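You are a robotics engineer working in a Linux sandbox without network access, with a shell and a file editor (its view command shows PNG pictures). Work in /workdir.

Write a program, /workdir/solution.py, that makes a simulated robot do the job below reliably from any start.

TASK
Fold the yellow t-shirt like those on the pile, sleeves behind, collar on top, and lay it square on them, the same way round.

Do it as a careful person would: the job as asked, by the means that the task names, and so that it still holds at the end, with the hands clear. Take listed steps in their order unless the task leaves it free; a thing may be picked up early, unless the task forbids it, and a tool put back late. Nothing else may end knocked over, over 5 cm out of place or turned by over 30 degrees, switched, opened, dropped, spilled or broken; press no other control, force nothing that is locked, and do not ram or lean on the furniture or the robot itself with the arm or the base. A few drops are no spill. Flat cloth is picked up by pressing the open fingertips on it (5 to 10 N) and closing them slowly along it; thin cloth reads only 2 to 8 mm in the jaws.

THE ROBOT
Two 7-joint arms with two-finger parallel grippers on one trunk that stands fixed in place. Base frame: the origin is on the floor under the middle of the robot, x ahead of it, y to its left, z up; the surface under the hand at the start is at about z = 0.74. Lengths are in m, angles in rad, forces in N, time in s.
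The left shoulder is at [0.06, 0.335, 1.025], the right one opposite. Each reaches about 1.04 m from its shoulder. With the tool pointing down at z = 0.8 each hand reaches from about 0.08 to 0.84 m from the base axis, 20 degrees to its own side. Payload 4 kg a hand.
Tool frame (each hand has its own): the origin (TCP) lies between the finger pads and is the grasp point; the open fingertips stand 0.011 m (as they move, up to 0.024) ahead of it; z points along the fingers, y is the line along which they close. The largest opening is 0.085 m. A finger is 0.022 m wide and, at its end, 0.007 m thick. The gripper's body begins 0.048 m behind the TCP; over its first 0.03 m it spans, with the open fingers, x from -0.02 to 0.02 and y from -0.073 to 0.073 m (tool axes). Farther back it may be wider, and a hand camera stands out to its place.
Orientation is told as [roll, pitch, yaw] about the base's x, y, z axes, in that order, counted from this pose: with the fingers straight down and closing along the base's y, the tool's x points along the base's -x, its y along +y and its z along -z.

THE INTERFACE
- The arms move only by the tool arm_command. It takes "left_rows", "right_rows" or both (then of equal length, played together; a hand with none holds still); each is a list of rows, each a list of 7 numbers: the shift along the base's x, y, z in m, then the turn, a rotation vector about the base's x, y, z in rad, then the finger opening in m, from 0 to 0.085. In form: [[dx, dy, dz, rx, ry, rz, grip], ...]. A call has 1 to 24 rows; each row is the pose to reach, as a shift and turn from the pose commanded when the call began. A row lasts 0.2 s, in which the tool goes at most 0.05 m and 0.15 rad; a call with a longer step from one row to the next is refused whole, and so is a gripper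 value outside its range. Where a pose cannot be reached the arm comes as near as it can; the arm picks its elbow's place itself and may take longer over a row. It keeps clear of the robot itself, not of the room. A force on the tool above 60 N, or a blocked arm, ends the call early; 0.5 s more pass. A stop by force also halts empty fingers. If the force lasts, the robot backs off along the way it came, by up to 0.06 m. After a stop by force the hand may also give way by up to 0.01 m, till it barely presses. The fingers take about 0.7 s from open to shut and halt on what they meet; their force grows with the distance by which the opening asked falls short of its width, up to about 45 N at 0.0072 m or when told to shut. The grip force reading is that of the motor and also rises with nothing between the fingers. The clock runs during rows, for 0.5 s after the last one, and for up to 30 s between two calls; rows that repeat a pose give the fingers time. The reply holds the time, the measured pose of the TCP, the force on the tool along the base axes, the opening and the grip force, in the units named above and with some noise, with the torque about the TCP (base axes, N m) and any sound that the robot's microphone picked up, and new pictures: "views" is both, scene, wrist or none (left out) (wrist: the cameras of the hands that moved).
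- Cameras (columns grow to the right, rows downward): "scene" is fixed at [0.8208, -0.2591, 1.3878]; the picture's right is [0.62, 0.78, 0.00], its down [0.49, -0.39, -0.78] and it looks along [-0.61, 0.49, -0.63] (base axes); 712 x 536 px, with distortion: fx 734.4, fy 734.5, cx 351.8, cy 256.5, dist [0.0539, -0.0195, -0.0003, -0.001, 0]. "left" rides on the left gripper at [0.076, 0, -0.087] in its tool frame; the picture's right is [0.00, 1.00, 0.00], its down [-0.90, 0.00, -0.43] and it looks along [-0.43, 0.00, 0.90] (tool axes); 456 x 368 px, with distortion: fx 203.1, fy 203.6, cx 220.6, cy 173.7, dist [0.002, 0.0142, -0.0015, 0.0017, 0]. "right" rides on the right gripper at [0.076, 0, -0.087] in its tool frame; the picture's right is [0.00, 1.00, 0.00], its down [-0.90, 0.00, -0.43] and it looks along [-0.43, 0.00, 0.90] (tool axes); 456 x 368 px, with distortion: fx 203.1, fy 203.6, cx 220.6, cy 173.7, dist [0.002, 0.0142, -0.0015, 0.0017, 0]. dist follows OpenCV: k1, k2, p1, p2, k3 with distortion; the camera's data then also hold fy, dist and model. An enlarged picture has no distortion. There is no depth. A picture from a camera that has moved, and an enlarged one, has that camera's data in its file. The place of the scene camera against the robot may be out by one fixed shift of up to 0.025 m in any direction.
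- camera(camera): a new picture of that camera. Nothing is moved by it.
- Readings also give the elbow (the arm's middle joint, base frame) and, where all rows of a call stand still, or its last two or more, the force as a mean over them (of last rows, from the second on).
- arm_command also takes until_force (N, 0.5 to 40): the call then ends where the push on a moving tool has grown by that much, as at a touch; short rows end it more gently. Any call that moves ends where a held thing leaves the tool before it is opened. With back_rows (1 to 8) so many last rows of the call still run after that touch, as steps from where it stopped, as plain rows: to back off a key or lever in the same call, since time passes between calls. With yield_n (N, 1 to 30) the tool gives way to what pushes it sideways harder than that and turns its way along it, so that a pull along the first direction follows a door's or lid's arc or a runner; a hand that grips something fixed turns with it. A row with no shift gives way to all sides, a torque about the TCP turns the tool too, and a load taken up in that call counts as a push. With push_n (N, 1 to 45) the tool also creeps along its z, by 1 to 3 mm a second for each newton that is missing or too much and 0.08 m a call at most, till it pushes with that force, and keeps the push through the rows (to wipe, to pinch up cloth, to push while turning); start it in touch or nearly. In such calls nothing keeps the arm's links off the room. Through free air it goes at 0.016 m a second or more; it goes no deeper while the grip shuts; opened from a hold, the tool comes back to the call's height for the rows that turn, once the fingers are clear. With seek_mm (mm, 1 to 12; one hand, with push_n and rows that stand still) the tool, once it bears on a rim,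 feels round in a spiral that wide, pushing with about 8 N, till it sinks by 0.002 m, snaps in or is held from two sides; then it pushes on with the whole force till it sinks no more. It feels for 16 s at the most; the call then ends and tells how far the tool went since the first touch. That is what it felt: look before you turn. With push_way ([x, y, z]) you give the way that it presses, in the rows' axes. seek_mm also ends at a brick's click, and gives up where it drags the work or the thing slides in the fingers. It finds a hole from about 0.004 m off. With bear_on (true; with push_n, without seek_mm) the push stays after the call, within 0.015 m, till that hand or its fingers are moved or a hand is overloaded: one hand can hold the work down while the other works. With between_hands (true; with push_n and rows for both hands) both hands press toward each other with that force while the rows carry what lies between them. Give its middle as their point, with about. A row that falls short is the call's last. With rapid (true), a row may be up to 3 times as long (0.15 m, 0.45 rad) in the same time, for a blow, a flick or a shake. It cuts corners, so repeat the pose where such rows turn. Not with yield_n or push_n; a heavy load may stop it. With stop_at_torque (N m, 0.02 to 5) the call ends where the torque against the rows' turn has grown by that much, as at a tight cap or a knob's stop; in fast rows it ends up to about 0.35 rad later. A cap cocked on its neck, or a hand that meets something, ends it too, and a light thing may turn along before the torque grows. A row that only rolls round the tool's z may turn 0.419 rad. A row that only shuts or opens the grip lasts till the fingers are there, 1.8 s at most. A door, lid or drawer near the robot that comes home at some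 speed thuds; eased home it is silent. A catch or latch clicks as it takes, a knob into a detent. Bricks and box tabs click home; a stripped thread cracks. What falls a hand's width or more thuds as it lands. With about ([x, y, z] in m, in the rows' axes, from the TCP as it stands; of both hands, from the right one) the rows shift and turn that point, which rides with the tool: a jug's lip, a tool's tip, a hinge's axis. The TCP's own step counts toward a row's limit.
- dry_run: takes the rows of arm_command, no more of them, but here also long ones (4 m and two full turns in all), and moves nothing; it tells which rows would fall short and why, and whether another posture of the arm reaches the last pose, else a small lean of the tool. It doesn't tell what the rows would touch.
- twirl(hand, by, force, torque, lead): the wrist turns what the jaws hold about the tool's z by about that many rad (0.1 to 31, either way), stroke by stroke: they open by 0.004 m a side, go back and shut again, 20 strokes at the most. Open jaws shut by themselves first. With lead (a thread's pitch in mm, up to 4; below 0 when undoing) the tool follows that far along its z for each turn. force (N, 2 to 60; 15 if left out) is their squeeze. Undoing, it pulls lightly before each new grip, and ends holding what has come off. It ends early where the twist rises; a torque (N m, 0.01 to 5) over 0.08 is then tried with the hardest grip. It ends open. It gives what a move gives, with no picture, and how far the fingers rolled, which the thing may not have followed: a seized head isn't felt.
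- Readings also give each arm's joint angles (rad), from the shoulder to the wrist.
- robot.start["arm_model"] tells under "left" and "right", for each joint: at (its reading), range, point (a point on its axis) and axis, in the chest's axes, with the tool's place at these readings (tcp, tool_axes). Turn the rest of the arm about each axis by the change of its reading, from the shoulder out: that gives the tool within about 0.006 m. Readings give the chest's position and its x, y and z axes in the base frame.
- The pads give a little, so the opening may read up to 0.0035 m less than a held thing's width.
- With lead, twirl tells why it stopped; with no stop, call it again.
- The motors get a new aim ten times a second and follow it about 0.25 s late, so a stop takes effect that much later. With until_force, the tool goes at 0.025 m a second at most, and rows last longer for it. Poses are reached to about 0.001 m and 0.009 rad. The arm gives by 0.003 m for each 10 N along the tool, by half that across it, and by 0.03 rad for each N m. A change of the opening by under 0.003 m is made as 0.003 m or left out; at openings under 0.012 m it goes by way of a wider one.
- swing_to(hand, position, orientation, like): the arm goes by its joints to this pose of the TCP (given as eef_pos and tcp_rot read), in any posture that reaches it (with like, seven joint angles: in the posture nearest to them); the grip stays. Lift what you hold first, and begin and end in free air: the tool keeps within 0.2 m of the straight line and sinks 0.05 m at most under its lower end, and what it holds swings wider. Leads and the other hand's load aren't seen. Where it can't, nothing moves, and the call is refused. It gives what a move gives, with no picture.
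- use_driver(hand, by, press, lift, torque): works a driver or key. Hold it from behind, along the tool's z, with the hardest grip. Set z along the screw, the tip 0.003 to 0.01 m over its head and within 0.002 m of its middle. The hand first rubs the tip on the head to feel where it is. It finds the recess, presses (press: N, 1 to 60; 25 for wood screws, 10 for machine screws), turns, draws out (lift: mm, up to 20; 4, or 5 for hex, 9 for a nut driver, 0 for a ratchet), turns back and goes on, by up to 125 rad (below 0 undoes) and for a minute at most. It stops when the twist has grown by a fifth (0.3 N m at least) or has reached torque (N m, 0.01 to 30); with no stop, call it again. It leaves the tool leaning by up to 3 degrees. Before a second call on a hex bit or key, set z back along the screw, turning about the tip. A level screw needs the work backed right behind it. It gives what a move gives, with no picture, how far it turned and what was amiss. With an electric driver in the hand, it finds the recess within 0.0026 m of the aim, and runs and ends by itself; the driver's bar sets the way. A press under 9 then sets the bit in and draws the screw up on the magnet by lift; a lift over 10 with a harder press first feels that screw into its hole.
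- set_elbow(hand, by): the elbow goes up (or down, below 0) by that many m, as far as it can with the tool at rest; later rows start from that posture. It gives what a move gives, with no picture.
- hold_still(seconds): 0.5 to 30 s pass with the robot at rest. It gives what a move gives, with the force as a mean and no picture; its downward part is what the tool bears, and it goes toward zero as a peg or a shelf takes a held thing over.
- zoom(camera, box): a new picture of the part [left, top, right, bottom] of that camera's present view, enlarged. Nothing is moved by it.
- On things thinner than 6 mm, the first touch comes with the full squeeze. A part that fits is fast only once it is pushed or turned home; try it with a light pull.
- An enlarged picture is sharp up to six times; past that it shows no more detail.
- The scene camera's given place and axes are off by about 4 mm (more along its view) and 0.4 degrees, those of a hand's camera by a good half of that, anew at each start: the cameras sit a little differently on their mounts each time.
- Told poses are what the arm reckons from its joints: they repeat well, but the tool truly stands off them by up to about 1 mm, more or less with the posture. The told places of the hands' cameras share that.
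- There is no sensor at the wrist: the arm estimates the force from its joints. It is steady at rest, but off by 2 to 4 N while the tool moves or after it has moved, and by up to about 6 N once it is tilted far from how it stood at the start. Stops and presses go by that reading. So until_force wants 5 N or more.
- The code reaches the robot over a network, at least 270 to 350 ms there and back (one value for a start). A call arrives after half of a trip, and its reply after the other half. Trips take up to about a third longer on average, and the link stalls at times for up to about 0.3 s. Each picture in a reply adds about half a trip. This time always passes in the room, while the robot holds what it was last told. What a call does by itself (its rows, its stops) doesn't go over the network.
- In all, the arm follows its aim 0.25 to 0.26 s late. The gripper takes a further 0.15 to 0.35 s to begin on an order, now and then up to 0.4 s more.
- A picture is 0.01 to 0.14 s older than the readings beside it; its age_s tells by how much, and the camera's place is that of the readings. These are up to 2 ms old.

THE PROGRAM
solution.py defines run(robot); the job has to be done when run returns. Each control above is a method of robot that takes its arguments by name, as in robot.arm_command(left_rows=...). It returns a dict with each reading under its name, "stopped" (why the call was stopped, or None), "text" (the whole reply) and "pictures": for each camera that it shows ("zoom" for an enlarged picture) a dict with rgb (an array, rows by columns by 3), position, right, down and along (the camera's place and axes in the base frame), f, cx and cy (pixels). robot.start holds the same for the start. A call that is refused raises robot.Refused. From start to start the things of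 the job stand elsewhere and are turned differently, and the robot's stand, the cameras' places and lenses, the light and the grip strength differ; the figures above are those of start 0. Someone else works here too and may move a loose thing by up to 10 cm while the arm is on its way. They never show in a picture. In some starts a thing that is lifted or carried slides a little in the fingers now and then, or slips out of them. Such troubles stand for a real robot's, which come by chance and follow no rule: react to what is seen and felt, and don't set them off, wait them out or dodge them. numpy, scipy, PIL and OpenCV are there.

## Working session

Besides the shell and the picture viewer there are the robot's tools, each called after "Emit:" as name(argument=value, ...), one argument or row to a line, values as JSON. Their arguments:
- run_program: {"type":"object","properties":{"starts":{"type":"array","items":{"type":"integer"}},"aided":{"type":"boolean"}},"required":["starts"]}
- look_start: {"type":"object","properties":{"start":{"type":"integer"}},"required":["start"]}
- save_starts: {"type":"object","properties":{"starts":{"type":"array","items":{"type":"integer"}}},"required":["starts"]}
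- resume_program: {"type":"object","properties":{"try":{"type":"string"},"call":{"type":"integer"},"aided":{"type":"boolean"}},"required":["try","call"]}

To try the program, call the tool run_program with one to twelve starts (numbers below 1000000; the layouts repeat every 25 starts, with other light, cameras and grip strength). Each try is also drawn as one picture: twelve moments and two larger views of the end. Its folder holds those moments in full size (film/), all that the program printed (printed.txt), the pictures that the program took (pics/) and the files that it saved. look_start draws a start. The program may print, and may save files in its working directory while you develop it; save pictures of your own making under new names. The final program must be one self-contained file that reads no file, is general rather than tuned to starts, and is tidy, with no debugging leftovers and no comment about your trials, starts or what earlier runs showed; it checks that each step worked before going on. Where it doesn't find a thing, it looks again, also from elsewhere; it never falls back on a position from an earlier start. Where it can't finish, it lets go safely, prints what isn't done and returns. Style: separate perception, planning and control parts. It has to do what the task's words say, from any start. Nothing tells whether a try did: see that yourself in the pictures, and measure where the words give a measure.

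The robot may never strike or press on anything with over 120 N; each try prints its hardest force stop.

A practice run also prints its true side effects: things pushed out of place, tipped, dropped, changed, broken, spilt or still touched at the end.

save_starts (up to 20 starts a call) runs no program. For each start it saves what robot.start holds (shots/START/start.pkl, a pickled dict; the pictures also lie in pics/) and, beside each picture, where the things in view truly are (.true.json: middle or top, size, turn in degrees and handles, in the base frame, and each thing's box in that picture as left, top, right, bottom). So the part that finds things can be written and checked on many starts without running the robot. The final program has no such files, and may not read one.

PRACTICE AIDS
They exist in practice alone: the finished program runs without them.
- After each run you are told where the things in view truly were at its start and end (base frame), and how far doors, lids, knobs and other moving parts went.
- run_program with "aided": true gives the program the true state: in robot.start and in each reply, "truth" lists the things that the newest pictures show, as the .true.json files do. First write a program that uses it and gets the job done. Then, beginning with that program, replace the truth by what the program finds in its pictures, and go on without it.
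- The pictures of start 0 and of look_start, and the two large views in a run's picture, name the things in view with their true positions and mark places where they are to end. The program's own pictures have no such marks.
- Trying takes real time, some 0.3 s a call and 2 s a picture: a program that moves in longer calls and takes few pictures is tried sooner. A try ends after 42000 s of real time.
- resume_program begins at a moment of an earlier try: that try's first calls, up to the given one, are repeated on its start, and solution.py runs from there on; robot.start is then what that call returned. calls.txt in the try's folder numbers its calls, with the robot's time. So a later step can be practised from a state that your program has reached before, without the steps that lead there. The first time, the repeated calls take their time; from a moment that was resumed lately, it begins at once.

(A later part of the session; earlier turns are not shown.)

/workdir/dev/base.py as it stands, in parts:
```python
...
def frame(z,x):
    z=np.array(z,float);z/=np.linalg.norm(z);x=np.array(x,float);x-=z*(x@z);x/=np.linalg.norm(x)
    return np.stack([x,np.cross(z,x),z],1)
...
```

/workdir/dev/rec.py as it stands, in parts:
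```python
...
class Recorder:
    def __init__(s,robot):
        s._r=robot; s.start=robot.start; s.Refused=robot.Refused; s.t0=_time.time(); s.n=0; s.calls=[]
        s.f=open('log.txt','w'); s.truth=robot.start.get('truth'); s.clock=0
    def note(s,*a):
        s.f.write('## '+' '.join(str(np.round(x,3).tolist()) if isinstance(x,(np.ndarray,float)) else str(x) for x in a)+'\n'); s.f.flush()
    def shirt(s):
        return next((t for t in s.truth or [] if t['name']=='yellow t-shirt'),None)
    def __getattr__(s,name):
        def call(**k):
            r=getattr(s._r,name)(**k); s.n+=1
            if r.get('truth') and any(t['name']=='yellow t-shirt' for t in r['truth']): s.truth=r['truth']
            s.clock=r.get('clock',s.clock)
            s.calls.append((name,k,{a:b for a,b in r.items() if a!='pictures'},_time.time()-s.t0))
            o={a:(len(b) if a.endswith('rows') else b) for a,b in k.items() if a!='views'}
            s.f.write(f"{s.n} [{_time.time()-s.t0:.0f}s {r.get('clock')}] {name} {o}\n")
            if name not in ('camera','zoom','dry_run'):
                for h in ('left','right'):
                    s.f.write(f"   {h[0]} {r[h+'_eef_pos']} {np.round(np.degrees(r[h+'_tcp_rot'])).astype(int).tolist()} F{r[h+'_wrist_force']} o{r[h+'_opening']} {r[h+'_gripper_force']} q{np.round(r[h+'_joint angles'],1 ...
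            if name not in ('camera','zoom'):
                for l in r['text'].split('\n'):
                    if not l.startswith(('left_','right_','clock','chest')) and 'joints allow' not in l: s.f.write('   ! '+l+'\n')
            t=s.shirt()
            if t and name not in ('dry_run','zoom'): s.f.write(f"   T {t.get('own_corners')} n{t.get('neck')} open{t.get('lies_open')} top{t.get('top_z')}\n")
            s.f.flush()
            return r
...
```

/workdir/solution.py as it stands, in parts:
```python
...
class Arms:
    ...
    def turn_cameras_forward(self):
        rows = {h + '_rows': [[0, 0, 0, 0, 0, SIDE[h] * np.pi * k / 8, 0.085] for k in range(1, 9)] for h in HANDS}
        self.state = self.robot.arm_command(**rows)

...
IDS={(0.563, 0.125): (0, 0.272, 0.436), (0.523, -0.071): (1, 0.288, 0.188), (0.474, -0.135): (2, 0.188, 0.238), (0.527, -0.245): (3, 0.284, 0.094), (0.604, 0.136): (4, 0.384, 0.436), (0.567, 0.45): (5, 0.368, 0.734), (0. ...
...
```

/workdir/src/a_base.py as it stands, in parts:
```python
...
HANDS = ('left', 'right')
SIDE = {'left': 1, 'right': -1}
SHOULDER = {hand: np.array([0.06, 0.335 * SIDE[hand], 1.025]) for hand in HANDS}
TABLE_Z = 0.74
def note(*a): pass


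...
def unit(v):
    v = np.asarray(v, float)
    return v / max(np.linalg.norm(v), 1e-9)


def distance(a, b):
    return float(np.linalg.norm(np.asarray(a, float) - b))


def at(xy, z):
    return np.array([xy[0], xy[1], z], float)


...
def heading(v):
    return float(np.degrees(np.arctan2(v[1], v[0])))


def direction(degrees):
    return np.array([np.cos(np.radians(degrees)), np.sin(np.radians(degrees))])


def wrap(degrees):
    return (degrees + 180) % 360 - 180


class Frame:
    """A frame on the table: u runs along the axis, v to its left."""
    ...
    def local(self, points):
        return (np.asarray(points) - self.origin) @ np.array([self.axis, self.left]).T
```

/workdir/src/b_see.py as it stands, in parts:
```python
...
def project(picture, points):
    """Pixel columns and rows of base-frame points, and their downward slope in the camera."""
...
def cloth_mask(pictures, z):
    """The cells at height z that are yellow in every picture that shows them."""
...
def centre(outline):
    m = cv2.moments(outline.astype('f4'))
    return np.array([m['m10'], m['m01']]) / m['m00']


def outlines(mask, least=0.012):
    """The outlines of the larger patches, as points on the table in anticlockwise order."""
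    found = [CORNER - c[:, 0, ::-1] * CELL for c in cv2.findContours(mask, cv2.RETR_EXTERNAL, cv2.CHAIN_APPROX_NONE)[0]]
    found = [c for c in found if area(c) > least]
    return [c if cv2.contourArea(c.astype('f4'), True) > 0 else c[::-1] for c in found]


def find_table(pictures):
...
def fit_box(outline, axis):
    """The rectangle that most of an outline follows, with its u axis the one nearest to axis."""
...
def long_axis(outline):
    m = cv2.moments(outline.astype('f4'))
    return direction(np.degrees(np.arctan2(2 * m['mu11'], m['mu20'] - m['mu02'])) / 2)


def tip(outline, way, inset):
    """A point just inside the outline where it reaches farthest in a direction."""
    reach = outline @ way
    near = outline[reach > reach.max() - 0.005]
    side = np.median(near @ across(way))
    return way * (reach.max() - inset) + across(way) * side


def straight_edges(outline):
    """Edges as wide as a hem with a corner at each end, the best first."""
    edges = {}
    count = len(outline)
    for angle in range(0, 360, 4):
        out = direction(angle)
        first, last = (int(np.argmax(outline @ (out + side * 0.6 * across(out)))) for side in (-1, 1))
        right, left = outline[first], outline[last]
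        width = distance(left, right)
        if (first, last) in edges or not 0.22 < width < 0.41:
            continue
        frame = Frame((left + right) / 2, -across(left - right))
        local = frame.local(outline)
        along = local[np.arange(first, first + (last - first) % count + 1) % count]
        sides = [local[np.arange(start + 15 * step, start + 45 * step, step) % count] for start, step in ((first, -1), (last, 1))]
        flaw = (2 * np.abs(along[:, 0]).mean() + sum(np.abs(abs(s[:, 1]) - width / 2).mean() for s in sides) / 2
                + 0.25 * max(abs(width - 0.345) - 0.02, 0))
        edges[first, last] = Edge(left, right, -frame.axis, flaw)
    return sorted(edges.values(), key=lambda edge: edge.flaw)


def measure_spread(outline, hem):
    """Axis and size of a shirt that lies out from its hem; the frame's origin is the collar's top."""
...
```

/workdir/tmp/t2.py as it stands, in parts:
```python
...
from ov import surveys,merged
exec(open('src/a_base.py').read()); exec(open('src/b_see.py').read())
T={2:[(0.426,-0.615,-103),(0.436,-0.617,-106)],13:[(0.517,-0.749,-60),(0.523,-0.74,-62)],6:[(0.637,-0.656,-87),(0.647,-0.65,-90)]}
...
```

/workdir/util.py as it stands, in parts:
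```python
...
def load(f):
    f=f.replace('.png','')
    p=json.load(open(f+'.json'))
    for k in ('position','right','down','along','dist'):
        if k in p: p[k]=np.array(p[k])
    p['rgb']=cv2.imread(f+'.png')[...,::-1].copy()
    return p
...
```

View /workdir/tmp/a.png

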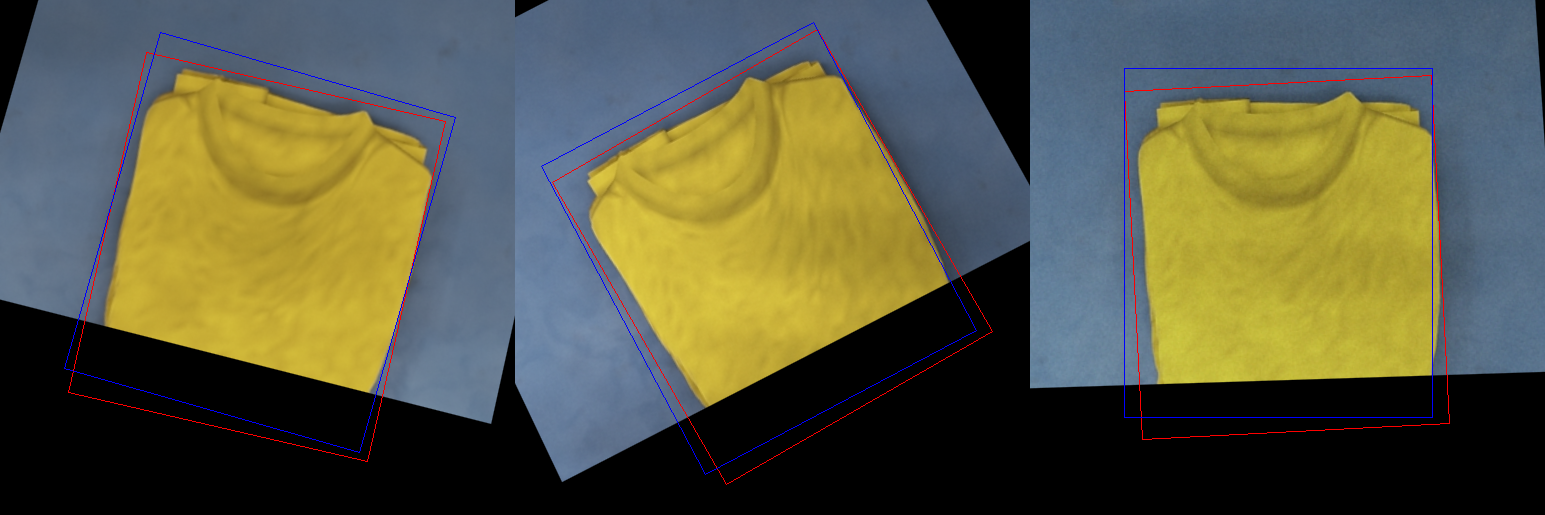

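```bash
cd /workdir; python - <<'E'
s=open('src/b_see.py').read()
s=s.replace('''def straight_edges(outline):
    """Edges as wide as a hem with a corner at each end, the best first."""''','''def straight_edges(outline, facing=0):
    """Edges as wide as a hem with a corner at each end that face about that way, the best first."""''').replace("for angle in range(0, 360, 4):","for angle in facing + np.arange(-48, 49, 4):")
open('src/b_see.py','w').write(s)
E
cat > src/c_plan.py <<'E'

# ======================================================================== planning
# A pose is [x, y, z, turn, tilt, opening]: the fingers point down, tilted by tilt degrees toward
# the heading turn, on whose side the camera is. They close level, across that heading.

UPPER_ARM, FOREARM, HAND = 0.421, 0.314, 0.31
FINGERTIP = 0.02
REACH = 1.055


def tool_axes(turn, tilt):
    return Rotation.from_euler('ZY', [turn, -tilt], degrees=True).as_matrix() @ np.diag([1.0, -1.0, -1.0])


def pointing(turn, tilt):
    return at(direction(turn) * np.sin(np.radians(tilt)), -np.cos(np.radians(tilt)))


def bearing(hand, point):
    return heading(np.asarray(point[:2]) - SHOULDER[hand][:2])


def strain(hand, point, turn, tilt):
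    """Above 1 where the arm would be too stretched, too folded or its wrist too bent."""
    z = pointing(turn, tilt)
    wrist = point - HAND * z - SHOULDER[hand]
    d = np.linalg.norm(wrist)
    if not 0.27 < d < 0.70:
        return 1 + max(d - 0.70, 0.27 - d) * 10
    a = (UPPER_ARM ** 2 - FOREARM ** 2 + d * d) / (2 * d)
    elbow = wrist / d * a + unit([0, 0, 1] - wrist * wrist[2] / d ** 2) * np.sqrt(UPPER_ARM ** 2 - a * a)
    return max(np.degrees(np.arccos(np.clip(unit(wrist - elbow) @ z, -1, 1))) / 108, d / 0.70)


def easy_angles(hand, point, turn, tilt, most=90):
    """The turn and tilt nearest to those wished in which the hand reaches a point."""
    towards = bearing(hand, point)
    turn = towards + np.clip(wrap(turn - towards), -115, 115)
    options = []
    for share in np.linspace(0, 1, 9):
        t = turn + share * (towards - turn)
        for k in np.arange(min(tilt, 0), most + 1, 3):
            over = max(strain(hand, point - FINGERTIP * pointing(t, k), t, k) - 1, 0)
            options.append((1000 * over + abs(t - turn) + abs(k - tilt), t, k))
    return min(options)[1:]


def holding(hand, xy, z, turn, tilt=0, opening=0.0):
    """The pose that has the fingertips at a point."""
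    point = at(xy, z)
    turn, tilt = easy_angles(hand, point, turn, tilt)
    return np.array([*point - FINGERTIP * pointing(turn, tilt), turn, tilt, opening])


def pinching(hand, xy, z, turn, tilt=0, opening=0.04):
    """The pose in which the open fingertips press on cloth that lies on a surface at height z."""
    turn, tilt = easy_angles(hand, at(xy, z), turn, tilt, 54)
    ahead = 0.024 - 0.93 * (0.0572 - np.sqrt(0.0572 ** 2 - (opening / 2 - 0.005) ** 2))
    sin, cos = np.sin(np.radians(tilt)), np.cos(np.radians(tilt))
    back = ahead * sin - 0.011 * cos * np.clip(tilt / 15, -1, 1)
    return np.array([*np.asarray(xy) - direction(turn) * back, z + 0.002 + ahead * cos + 0.011 * abs(sin), turn, tilt, opening])


def viewing(hand, xy, z=1.22, tilt=12, turn=0):
    return holding(hand, xy, z, turn, tilt, 0.085)


def fingertips(pose):
    return pose[:3] + FINGERTIP * pointing(*pose[3:5])


def shifted(pose, shift, opening=None):
    return np.array([*pose[:3] + shift, *pose[3:5], pose[5] if opening is None else opening])


def abreast(middle, half, z, tilt=0):
    """Poses for both hands, side by side about a point."""
    points = {hand: np.add(middle, [0, SIDE[hand] * half]) for hand in HANDS}
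    return {hand: holding(hand, xy, z, 0.6 * bearing(hand, xy), tilt) for hand, xy in points.items()}


def arc(grips, ends, height, end_z):
    """Waypoints that carry pinched cloth over to its new places in a fold."""
    ways = []
    for share, rise in ((0.08, 0.45), (0.28, 0.9), (0.5, 1.0), (0.72, 0.85), (0.92, 0.3), (1.0, 0.0)):
        way = {}
        for hand, grip in grips.items():
            start = fingertips(grip)
            end = ends[hand]
            turn, tilt = grip[3:5] + share * (end[3:5] - grip[3:5])
            xy = start[:2] + share * (fingertips(end)[:2] - start[:2])
            way[hand] = holding(hand, xy, start[2] + share * (end_z - start[2]) + rise * height[hand], turn, tilt)
        ways.append(way)
    return ways

E
cat > src/d_arms.py <<'E'

# ======================================================================== control

class Arms:
    TOLD = np.diag([-1.0, 1.0, -1.0])

    def __init__(self, robot):
        self.robot = robot
        self.state = robot.start
        self.opening = {hand: 0.085 for hand in HANDS}

    def axes(self, hand):
        return Rotation.from_euler('xyz', self.state[hand + '_tcp_rot']).as_matrix() @ self.TOLD

    def pose(self, hand):
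        position = self.state[hand + '_eef_pos']
        x, y, z = self.axes(hand).T
        towards = bearing(hand, position)
        turn = towards + wrap(heading(y) + 90 - towards)
        return np.array([*position, turn, np.degrees(np.arctan2(z[:2] @ direction(turn), -z[2])), self.opening[hand]])

    def holds(self, hand):
        return self.state[hand + '_opening'] > 0.0012

    def tension(self):
        line = unit(self.pose('right')[:3] - self.pose('left')[:3])
        return float(np.subtract(self.state['left_wrist_force'], self.state['right_wrist_force']) @ line / 2)

    def swing(self, hand, pose):
        """Go to a pose by the joints, into a posture with the elbow up and the wrist unwound."""
        angles = Rotation.from_matrix(tool_axes(*pose[3:5]) @ self.TOLD).as_euler('xyz')
        like = [-np.radians(bearing(hand, pose)), 0.4, 0.0, 1.1, 0.0, 1.6, 0.0]
        try:
            self.state = self.robot.swing_to(hand=hand, position=pose[:3].tolist(), orientation=angles.tolist(),
                                             like=[float(a) for a in like])
        except self.robot.Refused:
            return False
        return distance(self.pose(hand)[:3], pose[:3]) < 0.02

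    def track(self, ways, step):
        """Poses row by row through waypoints, which name hands and may set 'rows' or 'step'."""
        now = {hand: self.pose(hand) for hand in HANDS if any(hand in way for way in ways)}
        track = {hand: [] for hand in now}
        for way in ways:
            goal = {hand: way.get(hand, pose) for hand, pose in now.items()}
            changes = [goal[hand] - now[hand] for hand in now]
            count = int(np.ceil(max(way.get('rows', 1), *(np.linalg.norm(d[:3]) / way.get('step', step) for d in changes),
                                    *(np.hypot(d[3], d[4]) / 7.5 for d in changes))))
            for hand in now:
                track[hand] += [now[hand] + (goal[hand] - now[hand]) * k / count for k in range(1, count + 1)]
            now = goal
        return track

    def rows(self, hand, poses):
        origin, axes = self.pose(hand)[:3], self.axes(hand)
        return [[*(pose[:3] - origin).tolist(), *Rotation.from_matrix(tool_axes(*pose[3:5]) @ axes.T).as_rotvec().tolist(),
                 float(np.clip(pose[5], 0, 0.085))] for pose in poses]

    def move(self, *ways, step=0.047, **options):
        """Follow waypoints; False if the arms were stopped or fell short."""
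        while True:
            track = self.track(ways, step)
            part = {hand: poses[:24] for hand, poses in track.items()}
            self.state = self.robot.arm_command(**{hand + '_rows': self.rows(hand, poses) for hand, poses in part.items()}, **options)
            for hand, poses in part.items():
                self.opening[hand] = poses[-1][5]
            if self.state['stopped'] or any(distance(self.pose(hand)[:3], poses[-1][:3]) > 0.02 for hand, poses in part.items()):
                return False
            ways = [dict(zip(track, poses)) for poses in list(zip(*track.values()))[24:]]
            if not ways:
                return True

    def photo(self, hand):
        return self.robot.camera(camera=hand)['pictures'][hand]

    def pinch(self, grips):
        """From above the grips, press the fingertips on the cloth and shut them; True if all hold cloth."""
        before = {hand: self.state[hand + '_wrist_force'][2] for hand in grips}
        self.move({hand: shifted(pose, [0, 0, 0.02]) for hand, pose in grips.items()}, {**grips, 'rows': 2})
        for _ in range(2):
            press = {hand: self.state[hand + '_wrist_force'][2] - before[hand] for hand in grips}
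            note('press', press)
            if all(2 < force < 20 for force in press.values()):
                break
            self.move({hand: shifted(self.pose(hand), [0, 0, np.clip((force - 10) / 2500, -0.004, 0.004) - force / 3300])
                       for hand, force in press.items()})
        self.move({hand: shifted(self.pose(hand), 0, 0.0) for hand in grips})
        return all(self.holds(hand) for hand in grips)

    def let_go(self, hands, onward=(0, 0)):
        """Open the fingers, draw them on a little so that the cloth drops flat, and lift them."""
        poses = {hand: self.pose(hand) for hand in hands}
        self.move(*({**{hand: shifted(pose, at(np.multiply(onward, share), rise), 0.035) for hand, pose in poses.items()}, 'rows': rows}
                    for share, rise, rows in ((0, 0.001, 1), (0, 0.003, 4), (1, 0.03, 1))),
                  {hand: holding(hand, fingertips(pose)[:2] + onward, fingertips(pose)[2] + 0.11, *pose[3:5], 0.035) for hand, pose in poses.items()})

    def pull_taut(self, middle, z, most):
        """Draw the hands apart until the cloth between them is taut; gives half their distance then."""
        self.move(abreast(middle, most, z, 15), until_force=5)
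        half = distance(*(fingertips(self.pose(hand)) for hand in HANDS)) / 2
        note('taut', half, self.tension())
        return half - max(self.tension() - 1.5, 0) / 600

E
cat > dev/e5.py <<'E'

class Job:
    def __init__(self, robot):
        self.robot = robot
        self.arms = Arms(robot)

    def survey(self):
        A = self.arms
        views = {'left': viewing('left', [0.5, 0.25], tilt=15), 'right': viewing('right', [0.5, -0.4], tilt=15)}
        for hand in (HANDS if A.pose('right')[1] < -0.2 else HANDS[::-1]):
            A.swing(hand, views[hand])
        pictures = [A.photo(hand) for hand in HANDS]
        self.table = find_table(pictures)
        found = outlines(cloth_mask(pictures, 0.765))
        boxes = [fit_box(o, (1, 0)) for o in found]
        k = int(np.argmax([b.fill for b in boxes]))
        self.pile = boxes[k]
        self.where = centre(found[1 - k])
        self.y = float(np.clip(0, max(self.pile.frame.origin[1] + 0.42, self.table.left - 0.5), self.table.left - 0.28))
        self.hem_x = max(0.83, self.table.front + 0.52)
        self.near_x = max(self.table.front, 0.235) + 0.07
        note('table', self.table, self.pile.frame.origin, self.pile.frame.heading, self.y)

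    def look(self, label, middle=None, z=0.745, spread=0.17):
        A = self.arms
        note('stage', label)
        middle = self.where if middle is None else middle
        views = {hand: viewing(hand, [np.clip(middle[0] - 0.04, 0.44, 0.62), middle[1] + SIDE[hand] * spread]) for hand in HANDS}
        if not A.move(views): A.move(views)
        pictures = [A.photo(hand) for hand in HANDS]
        self.robot.zoom(camera='left', box=[150, 5, 410, 215]); self.robot.zoom(camera='right', box=[30, 5, 290, 215])
        found = [o for o in outlines(cloth_mask(pictures, z)) if distance(centre(o), self.pile.frame.origin) > 0.12]
        outline = max(found, key=area)
        self.where = centre(outline)
        return outline

    def take(self, grips, order=None):
        A = self.arms
        hover = {hand: holding(hand, fingertips(p)[:2], fingertips(p)[2] + 0.12, *p[3:6]) for hand, p in grips.items()}
        note('grips', *grips.values())
        for hands in order or [list(grips)]:
            way = {hand: hover[hand] for hand in hands}
            if not A.move(way): A.move(way)
        return A.pinch(grips)

    def park(self, hand):
        self.arms.move({hand: viewing(hand, [0.42, SIDE[hand] * max(0.35, SIDE[hand] * self.y + 0.42)], 1.15)})

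    def open_out(self, outline, angle):
        A = self.arms
        way = direction(heading(long_axis(outline)) + angle)
        way *= np.sign(way[1])
        grips = {hand: pinching(hand, tip(outline, way * SIDE[hand], 0.007), TABLE_Z, heading(way * SIDE[hand]), -12, 0.045) for hand in HANDS}
        ok = self.take(grips)
        top = [self.near_x + 0.40, self.y]
        ok = A.move({hand: shifted(p, [0, 0, 0.06], 0.0) for hand, p in grips.items()}, abreast(top, 0.14, 1.26, 15)) and ok
        half = A.pull_taut(top, 1.26, 0.26)
        A.move(abreast(top, half, 1.15, 9), abreast([self.near_x + 0.04, self.y], half, 0.78), abreast([self.near_x, self.y], half - 0.012, 0.765))
        A.let_go(HANDS)

    def spread_by_hem(self, hem, drag):
        A = self.arms
        line = unit(hem.left - hem.right)
        grips = {hand: pinching(hand, corner + 0.015 * (hem.inward - SIDE[hand] * line), TABLE_Z, heading(-hem.inward))
                 for hand, corner in zip(HANDS, hem[:2])}
        self.take(grips)
        top = [0.50, self.y]
        half = distance(hem.left, hem.right) / 2 - 0.045
        A.move({hand: shifted(p, [0, -0.015 * SIDE[hand], 0.06], 0.0) for hand, p in grips.items()}, abreast(top, half, 1.27, 15))
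        half = A.pull_taut(top, 1.27, 0.19)
        start = self.hem_x - 0.015 - 0.47 - drag
        A.move(abreast([start, self.y], half, 1.25, 15), abreast([start + 0.16, self.y], half, 1.10, 6), abreast([self.hem_x - 0.07, self.y], half, 0.795),
               {**abreast([self.hem_x - 0.015, self.y], half, 0.752), 'step': 0.03})
        A.let_go(HANDS, (0.02, 0))

    def side_points(self, shirt, side, bias):
        F = shirt.frame
        u, v = F.local(shirt.outline).T
        sleeve = tip(shirt.outline[u < 0.23], unit(side * F.left - bias * F.axis), 0.012)
        corner = shirt.outline[np.argmax(u + side * v)] - 0.015 * (F.axis + side * F.left)
        return sleeve, corner

    def fold_over(self, shirt, side, points, order=None):
        A = self.arms; F = shirt.frame
        grips, ends, height = {}, {}, {}
        for hand, (xy, turn, opening) in points.items():
            grips[hand] = pinching(hand, xy, TABLE_Z, turn, 0, opening)
            u, v = F.local(xy)
            v -= side * opening / 2 * abs(direction(grips[hand][3]) @ F.axis) * 0.5
            ends[hand] = holding(hand, F.point(u, side * 0.208 - v), 0.762, *grips[hand][3:5])
            height[hand] = 0.55 * max(side * v - 0.104, 0.03)
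        self.take(grips, order)
        A.move(*arc(grips, ends, height, 0.762), step=0.04)
        A.let_go(list(points), -side * F.left * 0.015)

    def fold_sides(self, shirt, both, bias):
        A = self.arms
        for same, other in (HANDS, HANDS[::-1]):
            side = SIDE[same]
            sleeve, corner = self.side_points(shirt, side, bias)
            if both:
                self.park(other)
                A.move({other: holding(other, shirt.frame.point(0.06, -side * 0.12), 0.90, bearing(other, sleeve), 35, 0.035)})
                self.fold_over(shirt, side, {same: (corner, bearing(same, corner), 0.035), other: (sleeve, bearing(other, sleeve), 0.035)}, [[same], [other]])
                self.park(other)
            else:
                self.park(other)
                self.fold_over(shirt, side, {same: (sleeve, -side * 90, 0.035)})
                self.fold_over(shirt, side, {same: (corner, bearing(same, corner), 0.035)})
            self.look('side ' + same)

    def fold_in_half(self, outline, axis, inset):
        A = self.arms
        box = fit_box(outline, axis); F = box.frame
        u, v = F.local(outline).T
        top, bottom = np.percentile(u[(abs(v) < 0.08) & (u < 0)], 10), np.median(u[(abs(v) < 0.09) & (u > 0)])
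        note('strip', box.length, box.width, box.fill, bottom - top)
        grips, ends = {}, {}
        for hand in HANDS:
            side = SIDE[hand] * (box.width / 2 - 0.02)
            start = np.median(u[(abs(v - side) < 0.008) & (u < 0)]) + inset
            grips[hand] = pinching(hand, F.point(start, side), TABLE_Z + 0.001, F.heading - SIDE[hand] * 35, 15, 0.04)
            ends[hand] = holding(hand, F.point(top + bottom - start, side), 0.772, F.heading - SIDE[hand] * 25, 24)
        self.take(grips)
        A.move(*arc(grips, ends, {hand: 0.15 for hand in HANDS}, 0.772))
        A.let_go(HANDS, F.axis * 0.03)

    def look_at_pile(self, label):
        A = self.arms; F = self.pile.frame
        note('stage', label)
        way = {'right': viewing('right', F.point(-0.08, 0.02), 1.12, 24, F.heading)}
        if not A.move(way): A.move(way)
        picture = A.photo('right'); self.robot.zoom(camera='right', box=[110, 50, 330, 228])
        return min(outlines(cloth_mask([picture], 0.777)), key=lambda o: distance(centre(o), F.origin))

    def carry(self, box, drag, top=0.781):
        A = self.arms; F = box.frame; P = self.pile.frame
        half = box.width / 2 - 0.02
        hang = box.length - 0.015
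        turns = {'left': -50, 'right': 15}; tilts = {'left': 33, 'right': 15}
        grips = {hand: pinching(hand, F.point(-box.length / 2 + 0.018, SIDE[hand] * half), TABLE_Z + 0.004, F.heading + turns[hand], tilts[hand], 0.045) for hand in HANDS}
        end = -box.length / 2 + 0.018
        path = [(end + hang + drag, top + hang + 0.015), (end + hang * 0.5 + drag * 0.7, top + hang * 0.5 + 0.015), (end + 0.015, top + 0.04), (end, top + 0.022)]
        offset = next(s for s in np.arange(0, 0.4, 0.005) if all(distance(at(P.point(u, half + s), z), SHOULDER['left']) < REACH for u, z in path))
        def pair(F, u, v, z):
            return {hand: holding(hand, F.point(u, v + SIDE[hand] * (half - 0.006)), z, F.heading + turns[hand] - (25 if hand == 'right' and F is P else 0), tilts[hand]) for hand in HANDS}
        self.take(grips)
        A.move(pair(F, end + 0.04, 0, 0.83), pair(F, end + 0.13, 0, 0.96), pair(F, end + 0.13, 0, top + hang + 0.05))
        self.robot.camera(camera='scene')
        A.move(pair(P, path[0][0] - 0.05, offset + 0.03, top + hang + 0.05), pair(P, path[0][0], offset, top + hang + 0.04))
        A.move(*(pair(P, u, offset, z) for u, z in path), step=0.04)
        A.let_go(HANDS, -P.axis * 0.015)
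        self.park('left')
        return offset

    def slide(self, xy, z, shift, lift, turn, spin=0):
        A = self.arms
        grip = pinching('right', xy, z, turn, 0, 0.05)
        self.take({'right': grip})
        A.move({'right': holding('right', xy + unit(shift) * 0.01, z + 0.012, *grip[3:5])},
               {'right': holding('right', xy + shift - unit(shift) * 0.01, lift, grip[3] + spin, grip[4])}, {'right': holding('right', xy + shift, lift - 0.005, grip[3] + spin, grip[4])}, step=0.025)
        A.let_go(['right'], unit(shift) * 0.01)


PLAN = {0: (1, 'two'), 4: (0, 'two'), 24: (1, 'two'), 10: (0, 'two'), 23: (0, 'two'), 2: (1, 'two'),
        1: (1, 'two'), 13: (0, 'two'), 3: (1, 'two'), 9: (0, 'hang'), 12: (1, 'hang'), 19: (0, 'drag')}

def run(robot):
    sid = IDS[tuple(robot.shirt()['centre'][:2])][0]
    both, how = PLAN[sid]; k = list(PLAN).index(sid)
    J = Job(robot); A = J.arms
    J.survey()
    outline = J.look('heap', spread=0.14)
    J.open_out(outline, -33)
    outline = J.look('opened', [J.near_x + 0.2, J.y])
    edges = straight_edges(outline)
    if not edges or edges[0].flaw > 0.05:
        print('no hem'); return
    J.spread_by_hem(edges[0], 0.025 if J.hem_x < 0.86 else 0.07)
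    outline = J.look('spread', [J.hem_x - 0.25, J.y])
    shirt = measure_spread(outline, straight_edges(outline)[0])
    print('spread', round(shirt.length, 3), round(shirt.width, 3), end=' ')
    if shirt.length < 0.41 or not 0.29 < shirt.width < 0.38: return
    J.fold_sides(shirt, both, [0.25, -0.3][k // 2 % 2])
    J.fold_in_half(J.look('strip'), shirt.frame.axis, 0.012)
    box = fit_box(J.look('folded', z=0.75), shirt.frame.axis); F = box.frame; P = J.pile.frame
    print('folded', round(box.length, 3), round(box.width, 3), round(box.fill, 2), end=' ')
    J.pile = fit_box(J.look_at_pile('pile'), (1, 0)); P = J.pile.frame
    if how == 'two':
        offset = J.carry(box, [0.0, 0.025][k % 2])
        print('offset', round(offset, 3))
        J.look_at_pile('laid')
        if offset > 0.01:
            J.slide(P.point(0, offset - box.width / 2 + 0.02), 0.783 if offset < 0.18 else 0.744, -P.left * offset, 0.80, P.heading - 90)
            J.look_at_pile('slid')
    elif how == 'hang':
        J.park('left')
        end = -box.length / 2 + 0.018; hang = box.length - 0.015
        J.take({'right': pinching('right', F.point(end, 0), 0.744, F.heading + (0 if sid == 9 else 90), 0, 0.05)})
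        t = A.pose('right')[3] - F.heading
        A.move({'right': holding('right', F.point(end + 0.04, 0), 0.83, F.heading + t)}, {'right': holding('right', F.point(end + 0.12, 0), 1.06, F.heading + t)})
        robot.camera(camera='scene')
        A.move(*({'right': holding('right', P.point(u, 0), z, P.heading + t)} for u, z in ((end + hang + 0.03, 1.06), (end + hang + 0.03, 0.79 + hang), (end + 0.02, 0.82), (end, 0.803))))
        A.let_go(['right'], -P.axis * 0.015)
        J.look_at_pile('laid')
    else:
        J.park('left')
        xy = F.point(0, -box.width / 2 + 0.02)
        stop = P.point(0, 0.15)
        J.slide(xy, 0.744, stop - xy, 0.757, F.heading - 90, P.heading - F.heading)
        J.look_at_pile('dragged')
        grip = pinching('right', stop, 0.744, P.heading - 90, 0, 0.05)
        J.take({'right': grip})
        A.move(*({'right': holding('right', P.point(0, v), z, P.heading - 90)} for v, z in ((0.15, 0.81), (0.10, 0.84), (-0.02, 0.82), (-0.085, 0.80))), step=0.03)
        A.let_go(['right'], -P.left * 0.01)
        J.look_at_pile('laid')
E
cat > mk.sh <<'E'
cd /workdir; f=""; for n in "$@"; do f="$f dev/$n.py"; done; cat src/a_base.py src/b_see.py src/c_plan.py src/d_arms.py $f > solution.py
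E
python - <<'E'
s=open('dev/rec.py').read()
s=s.replace("    def note(s,*a):\n","    def note(s,*a):\n        if a[0]=='stage': s.stage=a[1]\n")
s=s.replace("s.clock=0\n","s.clock=0; s.stage='survey'\n",1).replace("_time.time()-s.t0))\n","_time.time()-s.t0,s.stage))\n",1)
s=s.replace("t=s.shirt()\n            if t and name not in ('dry_run','zoom')","t=s.shirt()\n            if t and name=='camera'")
open('dev/rec.py','w').write(s)
E
sh mk.sh ids e5 rec
cat > mock.py <<'E'
"""Kinematics-free stand-in for the robot: checks row limits; cameras draw ideal stage outlines."""
import pickle,json,sys,numpy as np,copy,cv2,os
from scipy.spatial.transform import Rotation as Rot
import solution as S
D=np.diag([-1.,1,-1])
BODY=[(0,.0625),(.04,.155),(.10,.243),(.2,.2),(.19,.172),(.48,.175)]
def sym(h): return np.array(h+[(u,-v) for u,v in h[::-1]])
class Mock:
    class Refused(Exception): pass
    def __init__(s,i):
        st=pickle.load(open(f'/workdir/shots/{i}/start.pkl','rb'))
        if 'pictures' not in st: st['pictures']={c:st.pop(c) for c in ('scene','left','right')}
        st['truth']=json.load(open(f'/workdir/shots/{i}/pics/000_left.true.json'))['things']
        s.start=st; s.st=copy.copy(st); s.i=i; s.shuts=0
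        (s.heap,(_,s.front,s.left)),=[(k,v) for k,v in S.IDS.items() if v[0]==i]
        s.pile=PILES.get(i,(0.55,s.left-0.85,10)); s.last=None
    def arm_command(s,left_rows=None,right_rows=None,views='none',rapid=False,until_force=None,**o):
        st=copy.copy(s.st); n=0
        for h,rows in (('left',left_rows),('right',right_rows)):
            if not rows: continue
            r=np.array([[0]*7]+rows); n=len(rows); assert n<=24
            k=3 if rapid else 1
            assert np.linalg.norm(np.diff(r[:,:3],axis=0),axis=1).max()<=0.05*k+1e-9,'step'
            Q=Rot.from_rotvec(r[:,3:6]); assert (Q[1:]*Q[:-1].inv()).magnitude().max()<=(0.15*k if r[:,:5].any() else 0.419)+1e-9,'turn'
            assert r[:,6].min()>=0 and r[:,6].max()<=0.085
            if until_force: r=r*0.3
            st[h+'_eef_pos']=np.round(np.array(st[h+'_eef_pos'])+r[-1,:3],4).tolist()
            st[h+'_tcp_rot']=(Q[-1]*Rot.from_euler('xyz',st[h+'_tcp_rot'])).as_euler('xyz').tolist()
            st[h+'_opening']=max(r[-1,6],0.004); st[h+'_wrist_force']=[0,0,8.0*(st[h+'_eef_pos'][2]<0.82)]
        st['clock']=round(st['clock']+0.2*n+0.9,1); st['text']=''; st['stopped']=None; s.st=st; return st
    def swing_to(s,hand,position,orientation,like=None):
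        st=copy.copy(s.st); st[hand+'_eef_pos']=np.round(position,3).tolist(); st[hand+'_tcp_rot']=orientation; st['text']=''; s.st=st; return st
    def hold_still(s,seconds): return s.st
    def shape(s):
        stage=S.note.__self__.stage
        y=float(np.clip(0,max(s.pile[1]+0.42,s.left-0.5),s.left-0.28)); xh=max(0.83,s.front+0.52)
        if stage in('survey','heap'): return np.array([[.11*np.cos(a)+.03*np.sin(a),.12*np.sin(a)] for a in np.arange(0,6.28,.3)])+s.heap
        if stage=='opened': return sym([(0,.2),(.12,.175),(.33,.175)])+[max(s.front,.235)+.05,y]
        if stage=='spread': return sym(BODY)+[xh-.48,y]
        if stage.startswith(('side','strip')): return sym([(0,.0625),(.02,.105),(.48,.105)])+[xh-.48,y]
        if stage in('folded','pile'): return sym([(0,.105),(.24,.105)])+[xh-.24,y]
        return np.zeros((3,2))
    def camera(s,camera):
        if camera=='scene': return s.st
        p=dict(s.start['pictures'][camera]); R=Rot.from_euler('xyz',s.st[camera+'_tcp_rot']).as_matrix()@D
        p.update(position=np.array(s.st[camera+'_eef_pos'])+R@[.076,0,-.087],right=R@[0,1,0],down=R@[-.902,0,-.431],along=R@[-.431,0,.902]); p.pop('dist',0)
        im=np.full((368,456,3),140,'u1'); F=S.Frame(s.pile[:2],S.direction(s.pile[2]))
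        for poly,z,c in ((np.array([[s.front,s.left],[s.front+.7,s.left],[s.front+.7,s.left-1.2],[s.front,s.left-1.2]]),.74,(90,120,170)),(s.shape(),.745,(220,190,40)),(np.array([F.point(a*.115,b*.105) for a,b in((1,1),(1,-1),(-1,-1),(-1,1))]),.777,(220,190,40))):
            u,v,_=S.project(p,np.c_[poly,np.full(len(poly),z)]); cv2.fillPoly(im,[np.clip(np.c_[u,v],-9e3,9e3).astype('i4')],c)
        p['rgb']=im; s.last=p; return {**s.st,'pictures':{camera:p}}
    def zoom(s,camera,box): return {**s.st,'pictures':{'zoom':s.camera(camera)['pictures'][camera]}}
PILES={0:(.51,-.395,21),1:(.52,-.7,2),2:(.43,-.615,-15),3:(.497,-.83,-10),5:(.68,-.14,-7),6:(.64,-.655,2),7:(.54,-.655,13),9:(.49,-.725,-2),10:(.417,-.588,30),11:(.46,-.655,10),12:(.68,-.57,-4),13:(.52,-.745,29),15:(.527,-.616,15),16:(.66,-.67,-30),18:(.625,-.685,26),19:(.555,-.69,28),20:(.565,-.583,-10),22:(.656,-.55,3),23:(.592,-.526,26),24:(.57,-.505,0)}
if __name__=='__main__':
    os.chdir('/workdir/tmp')
    for i in sys.argv[1:]:
        m=Mock(int(i)); S.run(m); print(' clock',m.st['clock']); os.system(f'cp log.txt mock{i}.txt')
E
time python mock.py 0 13 3 12 19 9; grep -v "^   T\|camera\|zoom" tmp/mock13.txt | cut -c1-110 | sed 's/ F\[.*//' | paste -sd' ' | sed 's/ \([0-9]* \[[0-9]*s\)/\n\1/g; s/arm_command//g; s/_rows//g' | cut -c1-260 | tail -62
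```

```text
spread 0.482 0.347 folded 0.24 0.206 0.99 offset 0.0
 clock 140.0
spread 0.482 0.347 folded 0.238 0.206 0.98 offset 0.08
 clock 163.4
spread 0.48 0.347 folded 0.24 0.206 0.98 offset 0.255
 clock 156.4
spread 0.476 0.348 folded 0.24 0.208 0.99  clock 140.0
spread 0.482 0.347 folded 0.238 0.206 0.98  clock 159.2
spread 0.482 0.347 folded 0.238 0.206 0.98  clock 142.9
11 [1s 8.9]  {'left': 5, 'right': 5}    l [0.5759, 0.0095, 0.7653] [0, -12, -163]    r [0.3741, -0.1016, 0.7653] [0, -12, -28]    !  ## press {'left': 8.0, 'right': 8.0}
12 [1s 10.0]  {'left': 1, 'right': 1}    l [0.5759, 0.0095, 0.7653] [0, -12, -163]    r [0.3741, -0.1016, 0.7653] [0, -12, -28]    ! 
13 [1s 15.5]  {'left': 23, 'right': 23}    l [0.6927, 0.1086, 1.2755] [0, 39, 168]    r [0.6934, -0.1757, 1.2762] [0, 36, -172]    ! 
14 [1s 17.0]  {'left': 3, 'right': 3, 'until_force': 5}    l [0.6931, 0.1441, 1.2759] [0, 33, 174]    r [0.6936, -0.2113, 1.2764] [0, 33, -178]    !  ## taut 0.177 0.0
15 [1s 20.9]  {'left': 15, 'right': 15}    l [0.305, 0.1309, 0.785] [0, 0, 156]    r [0.305, -0.1989, 0.785] [0, 0, -163]    ! 
16 [1s 23.4]  {'left': 8, 'right': 8}    l [0.305, 0.1309, 0.895] [0, 0, 156]    r [0.305, -0.1989, 0.895] [0, 0, -163]    !  ## stage opened
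17 [1s 26.1]  {'left': 9, 'right': 9}    l [0.4608, 0.136, 1.2396] [0, 12, 180]    r [0.4608, -0.204, 1.2396] [0, 12, -180]    !  ## grips [0.603, 0.121, 0.764, 0.0, 0.0, 0.04] [0.603, -0.195, 0.764, -0.0, 0.0, 0.04]
22 [1s 28.8]  {'left': 9, 'right': 9}    l [0.603, 0.121, 0.8841] [0, 0, -180]    r [0.603, -0.195, 0.8841] [0, 0, 180]    ! 
23 [1s 30.7]  {'left': 5, 'right': 5}    l [0.603, 0.121, 0.7641] [0, 0, -180]    r [0.603, -0.195, 0.7641] [0, 0, 180]    !  ## press {'left': 8.0, 'right': 8.0}
24 [1s 31.8]  {'left': 1, 'right': 1}    l [0.603, 0.121, 0.7641] [0, 0, -180]    r [0.603, -0.195, 0.7641] [0, 0, 180]    ! 
25 [1s 35.3]  {'left': 13, 'right': 13}    l [0.4941, 0.0958, 1.289] [0, 18, 163]    r [0.495, -0.1632, 1.2893] [0, 15, -167]    ! 
26 [1s 36.6]  {'left': 2, 'right': 2, 'until_force': 5}    l [0.4944, 0.1142, 1.2891] [0, 15, 167]    r [0.495, -0.1817, 1.2893] [0, 15, -172]    !  ## taut 0.147 0.0
27 [1s 41.7]  {'left': 21, 'right': 21}    l [0.8089, 0.114, 0.771] [0, 18, 170]    r [0.8099, -0.1816, 0.7713] [0, 15, -173]    ! 
28 [1s 44.2]  {'left': 8, 'right': 8}    l [0.827, 0.1143, 0.8802] [0, 24, 170]    r [0.8279, -0.1818, 0.8807] [0, 21, -173]    !  ## stage spread
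29 [1s 47.1]  {'left': 10, 'right': 10}    l [0.5358, 0.136, 1.2396] [0, 12, 180]    r [0.5358, -0.204, 1.2396] [0, 12, 180]    ! 
34 [2s 49.4]  {'right': 7}    l [0.5358, 0.136, 1.2396] [0, 12, 180]    r [0.4158, -0.454, 1.1696] [0, 12, 180]    !  ## grips [0.458, 0.194, 0.765, -90.0, 0.0, 0.035]
35 [2s 52.9]  {'left': 13}    l [0.4583, 0.1942, 0.8847] [0, 0, 90]    r [0.4158, -0.454, 1.1696] [0, 12, 180]    ! 
36 [2s 54.8]  {'left': 5}    l [0.4583, 0.1942, 0.7647] [0, 0, 90]    r [0.4158, -0.454, 1.1696] [0, 12, 180]    !  ## press {'left': 8.0}
37 [2s 55.9]  {'left': 1}    l [0.4583, 0.1942, 0.7647] [0, 0, 90]    r [0.4158, -0.454, 1.1696] [0, 12, 180]    ! 
38 [2s 58.8]  {'left': 10}    l [0.4576, -0.0586, 0.782] [0, 0, 90]    r [0.4158, -0.454, 1.1696] [0, 12, 180]    ! 
39 [2s 61.3]  {'left': 8}    l [0.4576, -0.0736, 0.892] [0, 0, 90]    r [0.4158, -0.454, 1.1696] [0, 12, 180]    !  ## grips [0.82, 0.12, 0.767, -15.783, 18.0, 0.035]
40 [2s 64.4]  {'left': 11}    l [0.8193, 0.1204, 0.8867] [0, 21, 164]    r [0.4158, -0.454, 1.1696] [0, 12, 180]    ! 
41 [2s 66.3]  {'left': 5}    l [0.8203, 0.1201, 0.767] [0, 18, 164]    r [0.4158, -0.454, 1.1696] [0, 12, 180]    !  ## press {'left': 8.0}
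42 [2s 67.4]  {'left': 1}    l [0.8203, 0.1201, 0.767] [0, 18, 164]    r [0.4158, -0.454, 1.1696] [0, 12, 180]    ! 
43 [2s 69.5]  {'left': 6}    l [0.8089, 0.0232, 0.7803] [0, 24, 164]    r [0.4158, -0.454, 1.1696] [0, 12, 180]    ! 
44 [2s 72.0]  {'left': 8}    l [0.808, 0.0085, 0.8898] [0, 27, 164]    r [0.4158, -0.454, 1.1696] [0, 12, 180]    !  ## stage side left
45 [2s 74.9]  {'left': 10, 'right': 10}    l [0.5465, 0.1335, 1.2396] [0, 12, 180]    r [0.5465, -0.2065, 1.2396] [0, 12, 180]    ! 
50 [2s 77.2]  {'left': 7}    l [0.4158, 0.386, 1.1696] [0, 12, 180]    r [0.5465, -0.2065, 1.2396] [0, 12, 180]    !  ## grips [0.467, -0.262, 0.765, 90.0, 0.0, 0.035]
51 [2s 80.7]  {'right': 13}    l [0.4158, 0.386, 1.1696] [0, 12, 180]    r [0.4665, -0.2618, 0.8847] [0, 0, -90]    ! 
52 [2s 82.6]  {'right': 5}    l [0.4158, 0.386, 1.1696] [0, 12, 180]    r [0.4665, -0.2618, 0.7647] [0, 0, -90]    !  ## press {'right': 8.0}
53 [2s 83.7]  {'right': 1}    l [0.4158, 0.386, 1.1696] [0, 12, 180]    r [0.4665, -0.2618, 0.7647] [0, 0, -90]    ! 
54 [2s 86.6]  {'right': 10}    l [0.4158, 0.386, 1.1696] [0, 12, 180]    r [0.4672, -0.0188, 0.782] [0, 0, -90]    ! 
55 [2s 89.1]  {'right': 8}    l [0.4158, 0.386, 1.1696] [0, 12, 180]    r [0.4672, -0.0038, 0.892] [0, 0, -90]    !  ## grips [0.819, -0.198, 0.767, 10.214, 12.0, 0.035]
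56 [2s 92.2]  {'right': 11}    l [0.4158, 0.386, 1.1696] [0, 12, 180]    r [0.8169, -0.1986, 0.886] [0, 18, -170]    ! 
57 [2s 94.1]  {'right': 5}    l [0.4158, 0.386, 1.1696] [0, 12, 180]    r [0.8189, -0.1983, 0.7665] [0, 12, -170]    !  ## press {'right': 8.0}
58 [2s 95.2]  {'right': 1}    l [0.4158, 0.386, 1.1696] [0, 12, 180]    r [0.8189, -0.1983, 0.7665] [0, 12, -170]    ! 
59 [2s 97.3]  {'right': 6}    l [0.4158, 0.386, 1.1696] [0, 12, 180]    r [0.8092, -0.0931, 0.781] [0, 18, -170]    ! 
60 [2s 99.8]  {'right': 8}    l [0.4158, 0.386, 1.1696] [0, 12, 180]    r [0.8083, -0.0783, 0.8907] [0, 21, -170]    !  ## stage side right
61 [2s 102.7]  {'left': 10, 'right': 10}    l [0.5517, 0.1337, 1.2396] [0, 12, 177]    r [0.5517, -0.2065, 1.2396] [0, 12, 180]    !  ## stage strip
66 [2s 103.8]  {'left': 1, 'right': 1}    l [0.5508, 0.1329, 1.2396] [0, 12, 177]    r [0.5508, -0.2073, 1.2396] [0, 12, 180]    !  ## strip 0.478 0.212 0.966 0.478 ## grips [0.386, 0.048, 0.767, -35.152, 15.0, 0.04] [0.383, -0.119, 0.767, 34.848, 15.0, 0.04]
71 [3s 106.5]  {'left': 9, 'right': 9}    l [0.386, 0.0477, 0.8872] [0, 15, 145]    r [0.383, -0.1191, 0.8872] [0, 15, -145]    ! 
72 [3s 108.4]  {'left': 5, 'right': 5}    l [0.386, 0.0477, 0.7672] [0, 15, 145]    r [0.383, -0.1191, 0.7672] [0, 15, -145]    !  ## press {'left': 8.0, 'right': 8.0}
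73 [3s 109.5]  {'left': 1, 'right': 1}    l [0.386, 0.0477, 0.7672] [0, 15, 145]    r [0.383, -0.1191, 0.7672] [0, 15, -145]    ! 
74 [3s 113.2]  {'left': 14, 'right': 14}    l [0.793, 0.0529, 0.7903] [0, 24, 155]    r [0.795, -0.1264, 0.7903] [0, 24, -155]    ! 
75 [3s 115.7]  {'left': 8, 'right': 8}    l [0.8221, 0.0532, 0.8998] [0, 27, 155]    r [0.825, -0.1265, 0.9003] [0, 24, -155]    !  ## stage folded
76 [3s 118.6]  {'left': 10, 'right': 10}    l [0.55, 0.1333, 1.2396] [0, 12, 180]    r [0.55, -0.2067, 1.2396] [0, 12, 180]    !  ## stage pile
81 [3s 122.1]  {'right': 13}    l [0.55, 0.1333, 1.2396] [0, 12, 180]    r [0.4336, -0.7765, 1.1383] [0, 24, -151]    !  ## grips [0.609, 0.048, 0.77, -50.152, 33.0, 0.045] [0.615, -0.118, 0.77, 14.848, 15.0, 0.045]
84 [3s 126.2]  {'left': 16, 'right': 16}    l [0.6086, 0.0484, 0.89] [0, 33, 130]    r [0.6146, -0.1184, 0.8896] [0, 15, -165]    ! 
85 [3s 128.1]  {'left': 5, 'right': 5}    l [0.6086, 0.0484, 0.77] [0, 33, 130]    r [0.6146, -0.1184, 0.7696] [0, 15, -165]    !  ## press {'left': 8.0, 'right': 8.0}
86 [3s 129.2]  {'left': 1, 'right': 1}    l [0.6086, 0.0484, 0.77] [0, 33, 130]    r [0.6146, -0.1184, 0.7696] [0, 15, -165]    ! 
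87 [3s 131.9]  {'left': 9, 'right': 9}    l [0.7332, 0.0486, 1.0709] [0, 33, 130]    r [0.7328, -0.1159, 1.0728] [0, 21, -165]    ! 
89 [3s 136.0]  {'left': 16, 'right': 16}    l [0.5598, -0.5199, 1.0483] [0, 78, 130]    r [0.6413, -0.6718, 1.0631] [0, 18, -161]    ! 
90 [3s 139.1]  {'left': 11, 'right': 11}    l [0.3498, -0.6365, 0.8072] [0, 78, 107]    r [0.4253, -0.7918, 0.8223] [0, 15, -161]    ! 
91 [3s 141.6]  {'left': 8, 'right': 8}    l [0.3366, -0.6434, 0.9151] [0, 84, 107]    r [0.4122, -0.7991, 0.9323] [0, 15, -161]    ! 
92 [3s 147.1]  {'left': 23}    l [0.4158, 0.386, 1.1696] [0, 12, 180]    r [0.4122, -0.7991, 0.9323] [0, 15, -161]    !  ## stage laid
93 [3s 149.0]  {'right': 5}    l [0.4158, 0.386, 1.1696] [0, 12, 180]    r [0.4332, -0.7688, 1.1383] [0, 24, -151]    !  ## grips [0.521, -0.746, 0.806, -61.0, 0.0, 0.05]
96 [4s 152.5]  {'right': 13}    l [0.4158, 0.386, 1.1696] [0, 12, 180]    r [0.5215, -0.7463, 0.9256] [0, 0, 119]    ! 
97 [4s 154.4]  {'right': 5}    l [0.4158, 0.386, 1.1696] [0, 12, 180]    r [0.5215, -0.7463, 0.8056] [0, 0, 119]    !  ## press {'right': 8.0}
98 [4s 155.5]  {'right': 1}    l [0.4158, 0.386, 1.1696] [0, 12, 180]    r [0.5215, -0.7463, 0.8056] [0, 0, 119]    ! 
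99 [4s 157.4]  {'right': 5}    l [0.4158, 0.386, 1.1696] [0, 12, 180]    r [0.5598, -0.8154, 0.815] [0, 3, 119]    ! 
100 [4s 159.9]  {'right': 8}    l [0.4158, 0.386, 1.1696] [0, 12, 180]    r [0.5636, -0.8223, 0.9248] [0, 9, 119]    !  ## stage slid
101 [4s 163.4]  {'right': 13}    l [0.4158, 0.386, 1.1696] [0, 12, 180]    r [0.4332, -0.7688, 1.1383] [0, 24, -151]    ! /workdir/solution.py:375: UserWarning: Gimbal lock detected. Setting third angle to zero since it is not possible to uniquely determine all angles.
  self.state = self.robot.arm_command(**{hand + '_rows': self.rows(hand, poses) for hand, poses in part.items()}, **options)

real	0m22.167s
user	0m21.869s
sys	0m0.640s
```

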